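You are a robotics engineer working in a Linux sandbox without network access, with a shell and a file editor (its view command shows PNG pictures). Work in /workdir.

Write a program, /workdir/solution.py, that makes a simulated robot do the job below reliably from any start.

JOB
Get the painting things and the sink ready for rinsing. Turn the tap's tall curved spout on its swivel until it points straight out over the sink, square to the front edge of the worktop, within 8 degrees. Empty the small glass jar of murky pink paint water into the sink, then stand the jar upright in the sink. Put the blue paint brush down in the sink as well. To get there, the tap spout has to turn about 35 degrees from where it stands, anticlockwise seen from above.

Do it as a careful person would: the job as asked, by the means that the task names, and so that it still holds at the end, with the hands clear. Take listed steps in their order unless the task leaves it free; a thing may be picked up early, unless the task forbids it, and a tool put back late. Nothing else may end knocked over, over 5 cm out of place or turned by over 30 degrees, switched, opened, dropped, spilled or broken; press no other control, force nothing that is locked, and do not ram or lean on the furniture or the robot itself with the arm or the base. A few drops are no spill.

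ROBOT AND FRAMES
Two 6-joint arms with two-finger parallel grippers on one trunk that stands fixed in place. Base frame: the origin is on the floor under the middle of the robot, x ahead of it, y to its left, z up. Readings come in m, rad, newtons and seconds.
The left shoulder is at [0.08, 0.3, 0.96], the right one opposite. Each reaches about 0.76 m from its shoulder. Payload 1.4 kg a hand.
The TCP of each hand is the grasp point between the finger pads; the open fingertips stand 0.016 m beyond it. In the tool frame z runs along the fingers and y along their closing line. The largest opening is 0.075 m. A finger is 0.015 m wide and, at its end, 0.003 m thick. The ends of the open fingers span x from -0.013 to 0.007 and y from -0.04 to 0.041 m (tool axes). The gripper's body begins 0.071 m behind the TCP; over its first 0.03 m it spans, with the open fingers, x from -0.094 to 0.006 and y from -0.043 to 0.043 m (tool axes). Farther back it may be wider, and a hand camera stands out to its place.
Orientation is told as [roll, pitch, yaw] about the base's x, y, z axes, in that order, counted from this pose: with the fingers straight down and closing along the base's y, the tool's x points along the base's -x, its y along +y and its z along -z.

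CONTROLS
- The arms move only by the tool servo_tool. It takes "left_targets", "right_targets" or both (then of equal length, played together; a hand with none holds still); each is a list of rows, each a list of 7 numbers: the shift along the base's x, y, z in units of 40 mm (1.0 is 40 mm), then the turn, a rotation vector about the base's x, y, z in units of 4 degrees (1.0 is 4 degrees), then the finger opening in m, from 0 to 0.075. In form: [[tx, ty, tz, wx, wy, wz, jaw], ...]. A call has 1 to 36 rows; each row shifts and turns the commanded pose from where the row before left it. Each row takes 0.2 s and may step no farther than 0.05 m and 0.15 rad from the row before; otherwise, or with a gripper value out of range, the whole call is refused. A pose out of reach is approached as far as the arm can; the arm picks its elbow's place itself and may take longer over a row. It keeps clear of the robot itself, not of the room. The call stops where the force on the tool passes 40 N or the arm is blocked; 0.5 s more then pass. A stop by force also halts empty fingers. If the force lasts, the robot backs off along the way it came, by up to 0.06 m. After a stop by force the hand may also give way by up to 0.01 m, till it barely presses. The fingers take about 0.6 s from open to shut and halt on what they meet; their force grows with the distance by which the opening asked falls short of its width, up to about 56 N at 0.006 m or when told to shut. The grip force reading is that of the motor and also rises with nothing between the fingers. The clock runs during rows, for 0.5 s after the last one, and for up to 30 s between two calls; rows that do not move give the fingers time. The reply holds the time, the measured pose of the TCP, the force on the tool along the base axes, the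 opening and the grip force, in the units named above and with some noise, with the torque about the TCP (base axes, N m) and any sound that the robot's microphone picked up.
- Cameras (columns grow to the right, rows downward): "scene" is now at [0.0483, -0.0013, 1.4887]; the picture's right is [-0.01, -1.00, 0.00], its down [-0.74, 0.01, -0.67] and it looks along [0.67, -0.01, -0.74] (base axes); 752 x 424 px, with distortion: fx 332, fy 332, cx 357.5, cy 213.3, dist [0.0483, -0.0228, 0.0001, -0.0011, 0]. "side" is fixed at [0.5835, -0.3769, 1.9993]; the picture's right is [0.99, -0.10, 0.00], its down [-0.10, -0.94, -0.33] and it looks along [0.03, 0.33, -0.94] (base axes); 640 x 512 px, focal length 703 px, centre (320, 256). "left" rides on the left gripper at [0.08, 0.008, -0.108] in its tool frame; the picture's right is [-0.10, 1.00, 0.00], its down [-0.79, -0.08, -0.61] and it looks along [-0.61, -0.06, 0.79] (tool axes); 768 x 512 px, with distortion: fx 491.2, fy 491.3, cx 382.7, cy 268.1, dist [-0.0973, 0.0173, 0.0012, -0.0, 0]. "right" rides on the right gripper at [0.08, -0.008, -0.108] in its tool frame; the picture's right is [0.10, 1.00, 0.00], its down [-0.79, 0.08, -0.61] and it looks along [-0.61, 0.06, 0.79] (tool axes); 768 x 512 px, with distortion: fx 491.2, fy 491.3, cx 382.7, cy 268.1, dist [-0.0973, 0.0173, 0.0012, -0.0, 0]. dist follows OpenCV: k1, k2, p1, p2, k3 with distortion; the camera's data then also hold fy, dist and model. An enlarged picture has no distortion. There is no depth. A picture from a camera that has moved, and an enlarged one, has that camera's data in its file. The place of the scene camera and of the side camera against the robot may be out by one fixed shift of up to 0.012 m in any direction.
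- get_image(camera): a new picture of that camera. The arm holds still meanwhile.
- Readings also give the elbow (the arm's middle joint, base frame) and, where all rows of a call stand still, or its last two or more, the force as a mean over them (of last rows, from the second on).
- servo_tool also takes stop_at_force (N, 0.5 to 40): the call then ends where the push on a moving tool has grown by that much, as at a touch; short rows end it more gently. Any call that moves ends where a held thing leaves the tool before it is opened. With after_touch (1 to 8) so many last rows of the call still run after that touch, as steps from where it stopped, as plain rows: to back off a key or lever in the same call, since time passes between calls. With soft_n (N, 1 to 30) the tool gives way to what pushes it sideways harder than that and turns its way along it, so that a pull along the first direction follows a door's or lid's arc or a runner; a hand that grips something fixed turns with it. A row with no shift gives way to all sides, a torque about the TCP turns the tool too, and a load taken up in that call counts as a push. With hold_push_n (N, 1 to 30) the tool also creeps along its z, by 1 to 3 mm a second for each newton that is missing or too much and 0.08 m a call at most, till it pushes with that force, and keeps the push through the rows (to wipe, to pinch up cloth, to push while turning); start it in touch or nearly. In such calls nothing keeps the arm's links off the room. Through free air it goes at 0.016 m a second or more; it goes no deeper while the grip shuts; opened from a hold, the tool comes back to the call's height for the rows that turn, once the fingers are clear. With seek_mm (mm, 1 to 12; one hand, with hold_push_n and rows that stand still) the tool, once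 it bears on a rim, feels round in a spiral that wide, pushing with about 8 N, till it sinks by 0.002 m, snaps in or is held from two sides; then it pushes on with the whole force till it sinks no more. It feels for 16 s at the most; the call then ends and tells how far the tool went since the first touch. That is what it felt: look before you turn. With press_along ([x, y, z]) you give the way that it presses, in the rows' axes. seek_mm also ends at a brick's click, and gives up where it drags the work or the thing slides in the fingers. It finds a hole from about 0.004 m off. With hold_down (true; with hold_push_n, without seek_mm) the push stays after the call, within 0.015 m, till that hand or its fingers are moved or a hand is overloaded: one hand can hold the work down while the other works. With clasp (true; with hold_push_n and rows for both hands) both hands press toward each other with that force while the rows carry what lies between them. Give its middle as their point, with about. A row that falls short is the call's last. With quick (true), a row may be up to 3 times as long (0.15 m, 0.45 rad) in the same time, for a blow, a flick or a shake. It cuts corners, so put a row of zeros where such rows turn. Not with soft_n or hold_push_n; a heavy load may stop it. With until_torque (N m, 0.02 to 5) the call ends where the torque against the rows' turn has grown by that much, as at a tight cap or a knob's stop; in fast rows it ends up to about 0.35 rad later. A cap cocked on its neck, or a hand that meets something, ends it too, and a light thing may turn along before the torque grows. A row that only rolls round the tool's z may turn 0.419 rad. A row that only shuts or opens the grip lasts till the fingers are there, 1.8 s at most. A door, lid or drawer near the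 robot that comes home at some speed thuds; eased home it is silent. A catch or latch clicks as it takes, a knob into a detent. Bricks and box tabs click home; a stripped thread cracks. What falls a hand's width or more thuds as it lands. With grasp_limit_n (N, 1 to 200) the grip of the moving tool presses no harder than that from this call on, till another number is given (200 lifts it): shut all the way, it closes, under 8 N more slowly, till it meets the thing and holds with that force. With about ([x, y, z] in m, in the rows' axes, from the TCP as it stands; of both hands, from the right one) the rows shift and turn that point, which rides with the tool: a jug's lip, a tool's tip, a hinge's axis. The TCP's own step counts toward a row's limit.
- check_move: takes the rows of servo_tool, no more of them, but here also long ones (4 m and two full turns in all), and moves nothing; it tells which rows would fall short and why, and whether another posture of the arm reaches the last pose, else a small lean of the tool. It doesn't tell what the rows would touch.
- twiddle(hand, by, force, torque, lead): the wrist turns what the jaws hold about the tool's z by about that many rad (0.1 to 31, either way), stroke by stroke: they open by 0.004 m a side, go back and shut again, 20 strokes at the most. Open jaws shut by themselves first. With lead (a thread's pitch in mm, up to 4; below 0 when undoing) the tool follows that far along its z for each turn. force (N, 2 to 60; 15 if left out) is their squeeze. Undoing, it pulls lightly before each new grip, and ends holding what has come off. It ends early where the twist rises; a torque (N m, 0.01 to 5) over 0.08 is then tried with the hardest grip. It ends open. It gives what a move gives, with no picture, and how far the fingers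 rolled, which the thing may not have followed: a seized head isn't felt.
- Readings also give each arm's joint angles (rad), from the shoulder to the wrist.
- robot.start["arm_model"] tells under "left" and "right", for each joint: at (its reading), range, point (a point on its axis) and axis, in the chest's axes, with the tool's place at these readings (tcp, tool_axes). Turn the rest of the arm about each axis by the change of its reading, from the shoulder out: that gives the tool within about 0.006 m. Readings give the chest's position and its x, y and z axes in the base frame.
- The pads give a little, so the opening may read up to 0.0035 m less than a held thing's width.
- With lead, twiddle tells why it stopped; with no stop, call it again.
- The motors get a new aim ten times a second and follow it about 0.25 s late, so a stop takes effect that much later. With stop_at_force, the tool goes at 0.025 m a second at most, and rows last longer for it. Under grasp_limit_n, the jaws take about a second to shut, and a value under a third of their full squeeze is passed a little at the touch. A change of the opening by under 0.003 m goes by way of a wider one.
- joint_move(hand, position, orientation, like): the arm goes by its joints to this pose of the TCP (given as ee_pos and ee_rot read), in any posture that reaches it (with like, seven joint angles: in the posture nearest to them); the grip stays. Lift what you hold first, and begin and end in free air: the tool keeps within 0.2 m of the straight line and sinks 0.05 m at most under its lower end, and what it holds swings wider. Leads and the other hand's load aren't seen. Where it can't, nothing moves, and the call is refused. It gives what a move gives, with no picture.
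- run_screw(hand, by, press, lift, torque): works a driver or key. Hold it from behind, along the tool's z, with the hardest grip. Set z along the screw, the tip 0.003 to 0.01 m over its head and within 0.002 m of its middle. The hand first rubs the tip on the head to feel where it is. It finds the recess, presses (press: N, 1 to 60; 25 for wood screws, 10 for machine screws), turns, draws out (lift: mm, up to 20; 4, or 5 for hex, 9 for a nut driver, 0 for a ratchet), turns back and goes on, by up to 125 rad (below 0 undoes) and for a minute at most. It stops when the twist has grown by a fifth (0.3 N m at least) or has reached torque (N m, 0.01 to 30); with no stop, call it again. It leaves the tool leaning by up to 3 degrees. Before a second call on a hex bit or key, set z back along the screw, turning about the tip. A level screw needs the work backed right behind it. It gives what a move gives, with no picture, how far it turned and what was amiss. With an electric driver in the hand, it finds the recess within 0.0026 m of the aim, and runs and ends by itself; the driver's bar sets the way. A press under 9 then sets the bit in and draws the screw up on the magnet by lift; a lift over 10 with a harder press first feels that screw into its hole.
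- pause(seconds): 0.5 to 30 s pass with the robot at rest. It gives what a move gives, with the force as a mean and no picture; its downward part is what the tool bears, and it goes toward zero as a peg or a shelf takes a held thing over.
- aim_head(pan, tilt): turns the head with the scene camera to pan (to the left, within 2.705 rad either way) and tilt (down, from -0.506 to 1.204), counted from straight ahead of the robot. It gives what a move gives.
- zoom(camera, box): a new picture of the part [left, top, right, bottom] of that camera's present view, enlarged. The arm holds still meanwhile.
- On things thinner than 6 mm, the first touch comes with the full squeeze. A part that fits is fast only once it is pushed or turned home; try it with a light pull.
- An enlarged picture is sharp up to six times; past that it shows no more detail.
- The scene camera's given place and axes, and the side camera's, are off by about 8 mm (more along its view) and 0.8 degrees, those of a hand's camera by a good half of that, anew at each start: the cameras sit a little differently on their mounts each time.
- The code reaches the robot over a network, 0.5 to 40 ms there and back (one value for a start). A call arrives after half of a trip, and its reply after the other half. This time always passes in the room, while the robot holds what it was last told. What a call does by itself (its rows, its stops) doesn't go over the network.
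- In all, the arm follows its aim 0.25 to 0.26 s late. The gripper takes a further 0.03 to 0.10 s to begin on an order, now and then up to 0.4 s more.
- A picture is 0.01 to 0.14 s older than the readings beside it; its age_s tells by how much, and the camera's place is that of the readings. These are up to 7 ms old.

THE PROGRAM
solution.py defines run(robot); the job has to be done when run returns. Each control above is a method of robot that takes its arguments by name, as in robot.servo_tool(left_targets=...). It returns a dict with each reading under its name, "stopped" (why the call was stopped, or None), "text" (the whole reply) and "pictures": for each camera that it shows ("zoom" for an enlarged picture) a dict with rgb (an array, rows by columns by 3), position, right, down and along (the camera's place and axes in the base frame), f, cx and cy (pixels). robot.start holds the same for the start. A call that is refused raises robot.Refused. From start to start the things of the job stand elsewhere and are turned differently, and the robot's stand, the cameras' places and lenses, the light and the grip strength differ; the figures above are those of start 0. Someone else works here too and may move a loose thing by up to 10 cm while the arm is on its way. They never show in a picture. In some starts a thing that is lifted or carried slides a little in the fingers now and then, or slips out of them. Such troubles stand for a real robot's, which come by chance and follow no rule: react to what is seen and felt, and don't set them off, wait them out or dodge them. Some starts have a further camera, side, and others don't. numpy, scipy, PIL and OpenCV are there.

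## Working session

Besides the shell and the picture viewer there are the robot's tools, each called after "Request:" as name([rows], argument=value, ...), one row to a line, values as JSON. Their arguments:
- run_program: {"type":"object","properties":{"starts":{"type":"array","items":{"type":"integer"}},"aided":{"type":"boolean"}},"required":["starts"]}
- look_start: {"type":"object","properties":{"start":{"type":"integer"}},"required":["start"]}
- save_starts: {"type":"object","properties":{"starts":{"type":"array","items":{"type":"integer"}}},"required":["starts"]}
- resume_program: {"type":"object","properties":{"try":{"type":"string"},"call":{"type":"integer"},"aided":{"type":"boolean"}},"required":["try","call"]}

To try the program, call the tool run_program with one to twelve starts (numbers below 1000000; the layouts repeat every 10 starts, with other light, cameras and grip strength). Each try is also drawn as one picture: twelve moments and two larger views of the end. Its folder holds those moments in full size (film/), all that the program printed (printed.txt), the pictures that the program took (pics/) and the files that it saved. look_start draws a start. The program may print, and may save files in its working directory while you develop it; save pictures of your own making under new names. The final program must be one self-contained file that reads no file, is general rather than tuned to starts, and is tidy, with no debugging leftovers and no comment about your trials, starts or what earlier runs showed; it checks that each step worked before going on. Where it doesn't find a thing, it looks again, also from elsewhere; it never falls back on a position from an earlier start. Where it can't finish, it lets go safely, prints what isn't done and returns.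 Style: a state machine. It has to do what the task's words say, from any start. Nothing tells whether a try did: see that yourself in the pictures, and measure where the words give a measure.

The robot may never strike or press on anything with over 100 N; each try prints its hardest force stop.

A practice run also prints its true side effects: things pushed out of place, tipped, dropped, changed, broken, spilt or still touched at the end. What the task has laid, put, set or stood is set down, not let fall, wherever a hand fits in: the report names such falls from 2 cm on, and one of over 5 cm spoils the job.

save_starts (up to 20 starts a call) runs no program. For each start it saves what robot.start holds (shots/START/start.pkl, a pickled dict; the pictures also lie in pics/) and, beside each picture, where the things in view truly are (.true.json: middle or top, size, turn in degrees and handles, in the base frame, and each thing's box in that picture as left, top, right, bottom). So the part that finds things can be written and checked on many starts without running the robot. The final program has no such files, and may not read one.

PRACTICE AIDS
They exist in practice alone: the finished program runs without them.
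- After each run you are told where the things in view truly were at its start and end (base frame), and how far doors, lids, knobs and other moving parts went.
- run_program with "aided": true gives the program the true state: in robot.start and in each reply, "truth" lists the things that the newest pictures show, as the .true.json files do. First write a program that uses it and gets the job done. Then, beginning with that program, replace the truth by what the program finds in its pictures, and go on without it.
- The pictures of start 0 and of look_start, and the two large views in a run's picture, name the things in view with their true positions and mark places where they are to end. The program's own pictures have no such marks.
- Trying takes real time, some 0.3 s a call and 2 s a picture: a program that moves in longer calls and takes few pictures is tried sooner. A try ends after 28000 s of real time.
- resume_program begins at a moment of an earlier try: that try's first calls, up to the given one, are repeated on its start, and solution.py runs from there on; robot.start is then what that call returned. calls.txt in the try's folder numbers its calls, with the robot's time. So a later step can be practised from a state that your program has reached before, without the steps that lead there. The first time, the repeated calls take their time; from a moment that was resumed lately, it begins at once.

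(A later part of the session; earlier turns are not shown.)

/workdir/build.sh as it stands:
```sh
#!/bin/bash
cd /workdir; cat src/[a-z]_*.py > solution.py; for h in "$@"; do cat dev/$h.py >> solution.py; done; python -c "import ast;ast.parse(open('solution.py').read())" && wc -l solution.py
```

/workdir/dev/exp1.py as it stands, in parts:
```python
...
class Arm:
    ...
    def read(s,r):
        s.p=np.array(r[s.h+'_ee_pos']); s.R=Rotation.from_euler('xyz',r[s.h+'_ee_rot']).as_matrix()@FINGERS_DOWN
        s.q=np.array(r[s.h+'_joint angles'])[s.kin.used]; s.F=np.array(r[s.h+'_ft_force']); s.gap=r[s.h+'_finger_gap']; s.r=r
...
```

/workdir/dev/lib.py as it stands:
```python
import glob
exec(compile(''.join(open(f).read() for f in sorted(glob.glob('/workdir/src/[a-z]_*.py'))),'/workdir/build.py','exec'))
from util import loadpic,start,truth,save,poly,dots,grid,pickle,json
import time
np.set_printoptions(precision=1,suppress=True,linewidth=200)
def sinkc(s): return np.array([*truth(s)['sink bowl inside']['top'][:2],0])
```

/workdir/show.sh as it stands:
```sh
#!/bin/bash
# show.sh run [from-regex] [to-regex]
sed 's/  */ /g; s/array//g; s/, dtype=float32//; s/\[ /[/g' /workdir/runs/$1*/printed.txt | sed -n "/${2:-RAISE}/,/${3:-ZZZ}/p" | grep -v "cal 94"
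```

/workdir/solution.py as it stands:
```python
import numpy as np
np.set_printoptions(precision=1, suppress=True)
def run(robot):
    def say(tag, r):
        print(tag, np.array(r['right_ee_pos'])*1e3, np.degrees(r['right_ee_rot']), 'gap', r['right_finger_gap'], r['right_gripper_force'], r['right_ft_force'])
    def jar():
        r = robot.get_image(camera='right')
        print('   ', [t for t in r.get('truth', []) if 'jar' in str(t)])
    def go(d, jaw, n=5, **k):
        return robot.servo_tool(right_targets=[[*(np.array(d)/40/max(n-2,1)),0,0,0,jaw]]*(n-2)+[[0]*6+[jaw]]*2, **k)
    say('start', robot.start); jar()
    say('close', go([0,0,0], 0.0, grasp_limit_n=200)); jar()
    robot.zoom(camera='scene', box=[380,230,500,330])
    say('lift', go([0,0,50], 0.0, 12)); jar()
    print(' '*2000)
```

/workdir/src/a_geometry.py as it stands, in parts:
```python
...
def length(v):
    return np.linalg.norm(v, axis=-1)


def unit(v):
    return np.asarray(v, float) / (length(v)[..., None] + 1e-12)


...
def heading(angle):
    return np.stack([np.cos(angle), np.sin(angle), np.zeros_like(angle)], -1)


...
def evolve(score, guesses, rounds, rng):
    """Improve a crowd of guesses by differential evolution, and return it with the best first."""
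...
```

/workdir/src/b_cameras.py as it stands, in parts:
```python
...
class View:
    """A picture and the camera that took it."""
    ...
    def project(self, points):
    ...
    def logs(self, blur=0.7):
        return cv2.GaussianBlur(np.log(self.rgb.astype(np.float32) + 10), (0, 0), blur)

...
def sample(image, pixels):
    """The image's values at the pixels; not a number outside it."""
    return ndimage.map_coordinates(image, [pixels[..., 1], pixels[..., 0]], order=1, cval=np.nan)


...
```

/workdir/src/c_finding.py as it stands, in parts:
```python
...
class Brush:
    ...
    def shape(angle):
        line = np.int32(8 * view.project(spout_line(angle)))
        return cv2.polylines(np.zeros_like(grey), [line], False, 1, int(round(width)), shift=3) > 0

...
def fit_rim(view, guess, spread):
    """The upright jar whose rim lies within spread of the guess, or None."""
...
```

View /workdir/v/a.png

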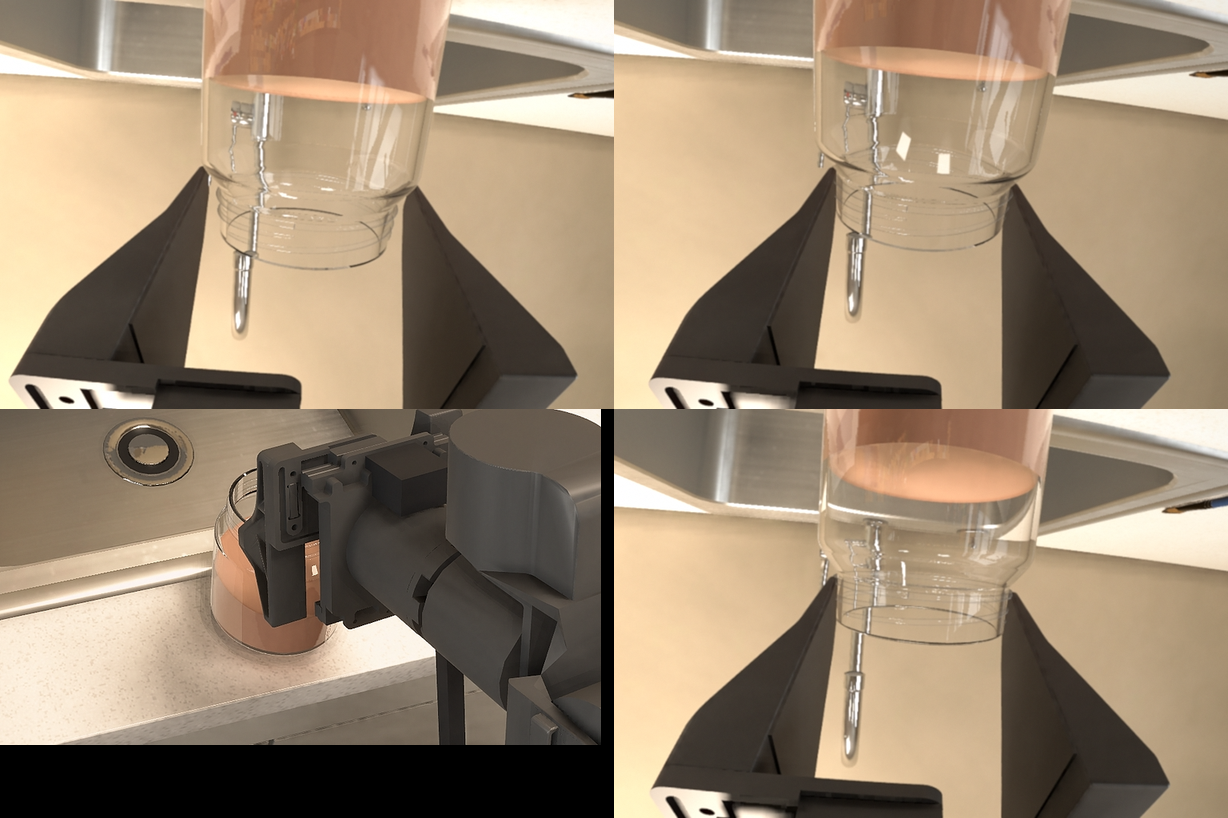

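```bash
cd /workdir && bash build.sh hooks && cat dev/fake.py | head -50 && cat > dev/views.py <<'E'
import pickle,glob,sys,cv2,numpy as np
sys.path.insert(0,'/workdir')
S={}
exec(''.join(open(f).read() for f in sorted(glob.glob('/workdir/src/[a-z]_*.py'))),S)
globals().update({k:v for k,v in S.items() if not k.startswith('__')})
np.set_printoptions(precision=1,suppress=True,linewidth=200)
def views(run):
    out=[]
    for kind,n,d,a in pickle.load(open(f'/workdir/runs/{run}/views.pkl','rb')):
        v=View.__new__(View); v.__dict__.update(d); v.rgb=cv2.imdecode(d['rgb'],1); out.append((kind,n,v,a))
    return out
def runs(pat): return [p.split('/')[-2] for p in sorted(glob.glob(f'/workdir/runs/{pat}/views.pkl'))]
def is_hand(v): return v.position[2]<1.35
def sheet(ims,cols,path='/workdir/v/a.png'):
    h=max(i.shape[0] for i in ims);w=max(i.shape[1] for i in ims)
    M=np.zeros((h*((len(ims)+cols-1)//cols),w*cols,3),np.uint8)
    for k,i in enumerate(ims): M[k//cols*h:k//cols*h+i.shape[0],k%cols*w:k%cols*w+i.shape[1]]=i
    cv2.imwrite(path,M[...,::-1])
E
cat > dev/t30.py <<'E'
from views import *
ims=[]
for r in runs('00[89]*'):
    vs=[x for x in views(r) if x[0]=='fit_rim' and is_hand(x[2])]
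    if len(vs)<2: continue
    _,n,v,a=vs[1]
    c=v.project(a[0]).astype(int)
    im=v.rgb[c[1]-90:c[1]+40,c[0]-135:c[0]+135].copy()
    cv2.putText(im,f'{r[9:]} {(v.position[2]-a[0][2])*1e3:.0f}',(2,125),0,0.45,(255,0,0))
    ims.append(im)
sheet(ims,5)
E
cd dev && python t30.py
```

```text
1257 solution.py
from lib import *
class FakeRobot:
    def __init__(s,k): s.start=start(k)
def setup(k):
    r=FakeRobot(k); c=sinkc(k); T=truth(k); arms=[Arm(r,h) for h in('left','right')]
    for a in arms: a.error[6:9]=-c
    j=np.array(T['rinse jar']['centre'])-c; j[2]=1.005; b=np.array(T['blue wash brush']['centre'])-c; b[2]=0.91
    my=T['mug']['centre'][1]-c[1] if 'mug' in T else b[1]+0.3
    room=Room(np.radians(-35),[(-0.1,-0.65,1.12,0.23),(0.04,my+0.15,1.17,0.24)],Jar(j,UP))
    return arms,room,Brush(b,np.radians(T['blue wash brush']['yaw']))
```

View /workdir/v/a.png

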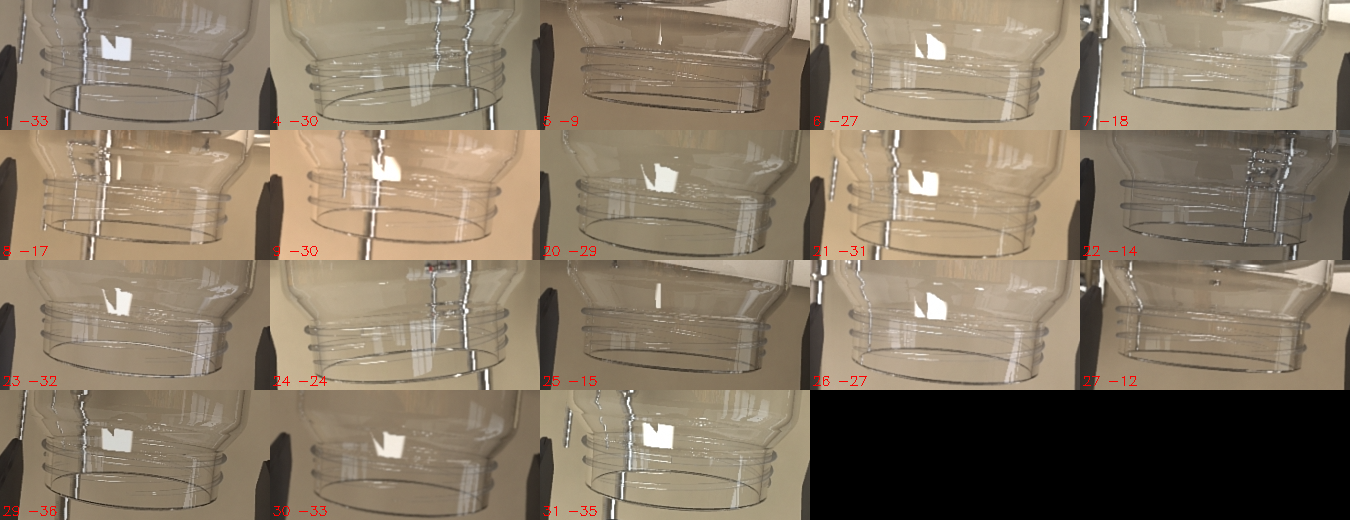

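```bash
cd /workdir/dev && cat > t31.py <<'E'
from views import *
import sys
def rim_scorer2(view, near, blur, B):
    scale = view.scale(near)
    image, width = view.logs(max(blur * scale, 0.6))[..., 0], max((0.0015 + 2 * blur) * scale, 2)
    circle = RIM_RADIUS * heading(np.linspace(0, 2 * np.pi, 40, endpoint=False))
    def score(rims, turns=np.eye(3)):
        pixels = view.project(rims[:, None] + circle @ np.swapaxes(turns, -1, -2))
        across = width * unit(np.roll(pixels, 1, 1) - np.roll(pixels, -1, 1))[..., ::-1] * [1, -1]
        a,b,c=sample(image, pixels + across), sample(image, pixels - across), sample(image, pixels)
        dip = np.minimum(a,b)-c
        if B: dip=np.maximum(dip,B*(c-np.maximum(a,b)))
        return np.tanh(np.maximum(np.nan_to_num(dip), -0.02) / 0.15).mean(1)
    return score
def fit(view,guess,spread,B,seed=0):
    rng = np.random.default_rng(seed)
    rims = guess + spread * rng.uniform(-1, 1, (3000, 3))
    for blur, rounds, keep in ((0.001, 0, 300), (0.0006, 8, 150), (0.0003, 20, 1)):
        score = rim_scorer2(view, guess, blur,B)
        rims = evolve(score, rims, rounds, rng)[:keep]
    return rims[0],score(rims)[0]
for r in runs('00[89]*'):
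    vs=[x for x in views(r) if x[0]=='fit_rim' and is_hand(x[2])]
    if len(vs)<2: continue
    _,n,v,a=vs[1]
    print(r[9:],end=' ')
    for B in (0,0.5):
        p,s=fit(v,a[0],0.012,B); print((p-a[0])*1e3,round(s*100),end=' ')
        print([ (round(s2*100) if length(p2-p)>0.004 else '=') for p2,s2 in (fit(v,a[0]+d,0.012,B) for d in np.array([[0.03,0,0],[-.03,0,0],[0,.03,0],[0,-0.06,0]]))],end=' | ')
    print()
E
OMP_NUM_THREADS=1 python t31.py
```

```text
1 [4.5 0.4 4.7] 71 ['=', '=', 19, 11] | [4.5 0.4 4.7] 71 ['=', '=', 23, 15] | 
4 [ 4.  -1.6  4.7] 76 ['=', '=', '=', 20] | [ 4.2 -1.6  4.7] 76 ['=', '=', '=', 23] | 
5 [4.2 2.5 4.1] 73 [68, '=', '=', 22] | [5.8 3.2 4.2] 73 [70, '=', '=', 26] | 
6 [3.9 1.4 5.4] 76 ['=', '=', '=', 15] | [3.9 1.4 5.4] 76 ['=', '=', '=', 14] | 
7 [6.2 2.4 3.2] 77 ['=', '=', '=', 16] | [4.  0.3 2.8] 76 [80, '=', 79, 32] | 
8 [5.1 1.1 4. ] 65 ['=', '=', '=', 16] | [ 3.1 -0.3  3.7] 66 [69, '=', '=', 18] | 
9 [ 7.4 -0.7  2. ] 65 ['=', '=', 22, 17] | [ 7.1 -0.6  2. ] 66 ['=', '=', 25, 19] | 
20 [2.9 0.8 5.3] 79 ['=', '=', '=', 16] | [2.9 0.8 5.3] 79 ['=', '=', '=', 23] | 
21 [ 3.3 -0.9  6.5] 69 ['=', '=', 29, 10] | [ 3.1 -1.   6.5] 69 ['=', '=', 19, 15] | 
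22 [ 1.3 -0.8  4.3] 68 [70, '=', '=', 13] | [ 1.3 -0.8  4.3] 68 [70, '=', '=', 16] | 
23 [3.2 1.1 2.7] 40 [34, '=', 12, 10] | [2.7 1.  3.1] 47 ['=', '=', 19, 14] | 
24 [ 3.7 -0.5  4.9] 73 ['=', '=', '=', 19] | [ 3.7 -0.5  4.9] 73 ['=', '=', '=', 24] | 
25 [7.  4.  4.4] 76 ['=', '=', '=', 19] | [6.8 3.8 4.3] 77 ['=', '=', '=', 27] | 
26 [3.6 1.2 5.4] 77 ['=', '=', '=', 12] | [3.6 1.2 5.4] 77 ['=', '=', '=', 16] | 
27 [ 0.9 -1.9  3.3] 72 ['=', '=', '=', '='] | [ 2.4 -1.3  3.5] 72 [72, '=', 71, 63] | 
29 [ 3.7 -1.   4. ] 81 ['=', '=', 18, 15] | [ 3.7 -1.   4. ] 82 ['=', '=', '=', 17] | 
30 [2.  0.  6.3] 74 ['=', '=', '=', 14] | [ 2.  -0.   6.2] 74 ['=', '=', '=', 23] | 
31 [3.4 0.6 3.1] 77 ['=', '=', 23, 14] | [3.3 0.6 3.1] 78 ['=', '=', 28, 18] | 
```

```bash
cd /workdir && bash show.sh 009_start25 | tail -22; bash show.sh 008_start7 RECOVER | head -5; grep -h -B1 "gap 18\.\|gap 17\." runs/009*/printed.txt | grep -v "gap 1[78]\.\|--$" | sed 's/  */ /g' | cut -c1-130
```

```text
 #129 t316 r at [-269.5 92.1 931.2] miss [-0.2 -0.1 3.7] qlag [1 34 -2 -7 3 7] ++--++ F [-1 -2 6] gap 28.0 0.5 
 #130 t318 r at [-272.2 93. 930.2] miss [-2.9 0.8 2.7] qlag [0 30 1 -16 11 -4] ++--++ F [-5 -3 3] gap 6.8 59.5 
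 #131 t321 r at [-271.2 91. 962.5] miss [-1.9 -1.2 -5. ] qlag [0 -1 -15 5 1 0] +--++- F [-2 -2 -2] gap 6.8 60.1 
== LAY_BRUSH
 #132 t326 r at [-45.8 -3.3 832.9] miss [-2.1 1.6 4.8] qlag [-1 21 -25 10 6 0] -+--+- F [-9 -2 -1] gap 6.8 60.4 
 #133 t328 r at [-43.3 -2.7 783.8] miss [0.5 2.2 7.8] qlag [-1 14 0 -5 6 0] -++-+- F [0 0 1] gap 6.8 60.3 
 #134 t330 r at [-42.8 -2.3 766.8] miss [1. 2.6 8.7] qlag [-1 14 4 -9 5 -1] -++-+- F [-1 -1 1] gap 6.8 60.3 
 #135 t332 r at [-40.9 -3.3 762.2] miss [2.8 1.6 4.1] qlag [-2 18 -3 8 5 -1] -++-+- F [2 2 2] gap 6.8 60.4 
 #136 t333 r at [-41.1 -3.4 761.9] miss [2.6 1.5 3.9] qlag [-2 24 -6 17 5 2] -+-++- F [-7 -1 2] gap 6.8 59.8 
 #137 t335 r at [-41. -3.4 761.8] miss [2.8 1.5 3.7] qlag [-3 24 0 17 7 4] -+-+++ F [-2 0 3] gap 6.8 60.3 
 #138 t336 r at [-40.4 -3.5 761.6] miss [3.3 1.4 3.6] qlag [-2 25 5 22 9 6] -+++++ F [-2 1 3] gap 6.8 59.6 
 #139 t338 r at [-37.2 -2. 764.7] miss [6.6 2.9 6.6] qlag [-3 28 3 37 9 9] -+++++ F [1 0 1] gap 17.8 0.0 {'right hand out of reach, approached as far as the arm can': "row 1 (row 1: the arm can't take that pose from this posture; short by 0.0 m and 0.052 rad)"}
LAY_BRUSH: the right arm stopped: out of reach
== RECOVER
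 #140 t340 r at [-18.3 -0.2 777.2] miss [18.9 1.8 12.5] qlag [4 0 16 61 -6 7] -+++++ F [5 1 0] gap 75.0 0.1 
== SURVEY
 #141 t348 r at [-513.6 -348.1 1072.7] miss [-11. -9.6 -21.7] qlag [176 37 -108 64 135 131] --++++ F [-2 -1 4] gap 74.9 0.0 
 #142 t349 r at [-513.7 -348.2 1072.7] miss [-11.1 -9.7 -21.7] qlag [178 37 -108 64 138 131] --++++ F [0 -1 2] gap 74.9 0.1 
 #144 spout -2.0
 #145 rim (([49.4, -121.2, 835. ]), ([-0. , 0.2, 0. ]), ([89.9]))
 #145 brush (([-33. , 3.6, 740. ]), 90)
 
== RECOVER
 #101 t242 r at [-24.8 -2.2 775.5] miss [10.5 1.9 11.2] qlag [0 4 13 26 -11 6] +-+--+ F [4 2 2] gap 74.6 0.2 
== SURVEY
 #102 t251 r at [-502.4 -442. 1067.9] miss [-2.3 -7.3 -19.4] qlag [119 7 -83 53 118 120] --++++ F [0 0 0] gap 74.6 0.0 
 #103 t252 r at [-510.6 -439. 1069.7] miss [-10.5 -4.4 -17.6] qlag [156 46 -92 45 123 121] --++++ F [2 2 0] gap 74.6 0.1 
 #92 t240 r at [-40.5 -6.5 759.8] miss [1.2 0.2 2.4] qlag [-1 10 13 -9 -6 -7] -++--- F [6 0 3] gap 6.7 56.3 
 #110 t283 r at [-42.6 -54. 760.1] miss [ 1.5 -0.4 2.2] qlag [ 4 21 -15 12 3 9] +++-++ F [11 2 2] gap 7.4 57.9 
 #94 t244 r at [ 30.7 81.4 759.6] miss [3.4 0. 2.8] qlag [ 1 -5 28 -7 -3 5] +-++-+ F [3 0 0] gap 6.7 54.3 
 #92 t235 l at [-43.2 33.8 759.8] miss [ 0.2 -0.9 2.2] qlag [ -3 18 -15 8 -3 -10] -+-+-- F [-9 3 2] gap 7.0 59.3 
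 #113 t282 l at [-270.7 95.7 930.4] miss [ 0.3 -1.5 3.3] qlag [ 2 32 3 10 18 3] ++++++ F [-2 2 4] gap 7.1 59.8 
 #138 t336 r at [-40.4 -3.5 761.6] miss [3.3 1.4 3.6] qlag [-2 25 5 22 9 6] -+++++ F [-2 1 3] gap 6.8 59.6 
 #89 t237 r at [-38.4 -4.1 759.4] miss [1.6 0.8 2.3] qlag [-3 20 0 0 1 4] -+-+++ F [-1 1 3] gap 7.0 52.0 
 #94 t238 r at [-42.5 -6.7 760.4] miss [0.9 0. 2.8] qlag [-2 25 -7 10 0 3] -+-+++ F [-9 -3 2] gap 6.7 53.2 
 #91 t241 r at [-17.1 51.3 760. ] miss [ 1. -0.4 2.2] qlag [-1 17 -3 1 -6 4] -++--+ F [-4 0 2] gap 6.9 56.0 
 #92 t237 r at [-40.9 -6.1 759.5] miss [0.8 0.6 2.1] qlag [ -5 28 -13 8 -5 -6] -+-+-- F [-9 0 2] gap 6.9 55.9 
 #90 t234 r at [-16.4 79.4 760.1] miss [ 1.7 -0.4 2.3] qlag [ 1 18 -3 8 -10 -9] ++-+-- F [1 0 2] gap 7.0 57.0 
```

```bash
cd /workdir/dev && cat > t32.py <<'E'
from views import *
import views as V
for r in runs('009*')[:11]:
    vs=[x for x in views(r) if x[0]=='fit_rim' and not is_hand(x[2])]
    out=[]
    for _,n,v,a in (vs[0],vs[-1]):
        sc=[]
        rs=np.arange(0.031,0.0336,0.0002)
        j=fit_rim(v,*a)
        for R in rs:
            S['RIM_RADIUS']=R
            f=S['rim_scorer'](v,j.rim,0.0003); rng=np.random.default_rng(0)
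            g=evolve(f,j.rim+rng.uniform(-1,1,(60,3))*[.001,.001,0],10,rng)[:1]; sc.append(f(g)[0])
        S['RIM_RADIUS']=0.0325
        w=np.maximum(np.array(sc)-max(sc)+0.1,0)
        out.append((round((w*rs).sum()/w.sum()*1e3,2),round(max(sc),2)))
    print(r,out)
E
OMP_NUM_THREADS=1 python t32.py
```

```text
009_start20 [(np.float64(32.39), np.float32(1.0)), (np.float64(32.3), np.float32(0.93))]
009_start21 [(np.float64(32.41), np.float32(1.0)), (np.float64(32.41), np.float32(1.0))]
009_start22 [(np.float64(32.48), np.float32(1.0)), (np.float64(32.29), np.float32(0.89))]
009_start23 [(np.float64(32.44), np.float32(1.0)), (np.float64(32.31), np.float32(0.93))]
009_start24 [(np.float64(32.31), np.float32(1.0)), (np.float64(32.44), np.float32(0.9))]
009_start25 [(np.float64(32.46), np.float32(1.0)), (np.float64(32.29), np.float32(0.9))]
009_start26 [(np.float64(32.4), np.float32(1.0)), (np.float64(32.36), np.float32(0.92))]
009_start27 [(np.float64(32.31), np.float32(0.97)), (np.float64(32.35), np.float32(0.89))]
009_start28 [(np.float64(32.41), np.float32(0.96)), (np.float64(32.42), np.float32(0.96))]
009_start29 [(np.float64(32.49), np.float32(1.0)), (np.float64(32.36), np.float32(0.94))]
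009_start30 [(np.float64(32.4), np.float32(1.0)), (np.float64(32.3), np.float32(0.96))]
```

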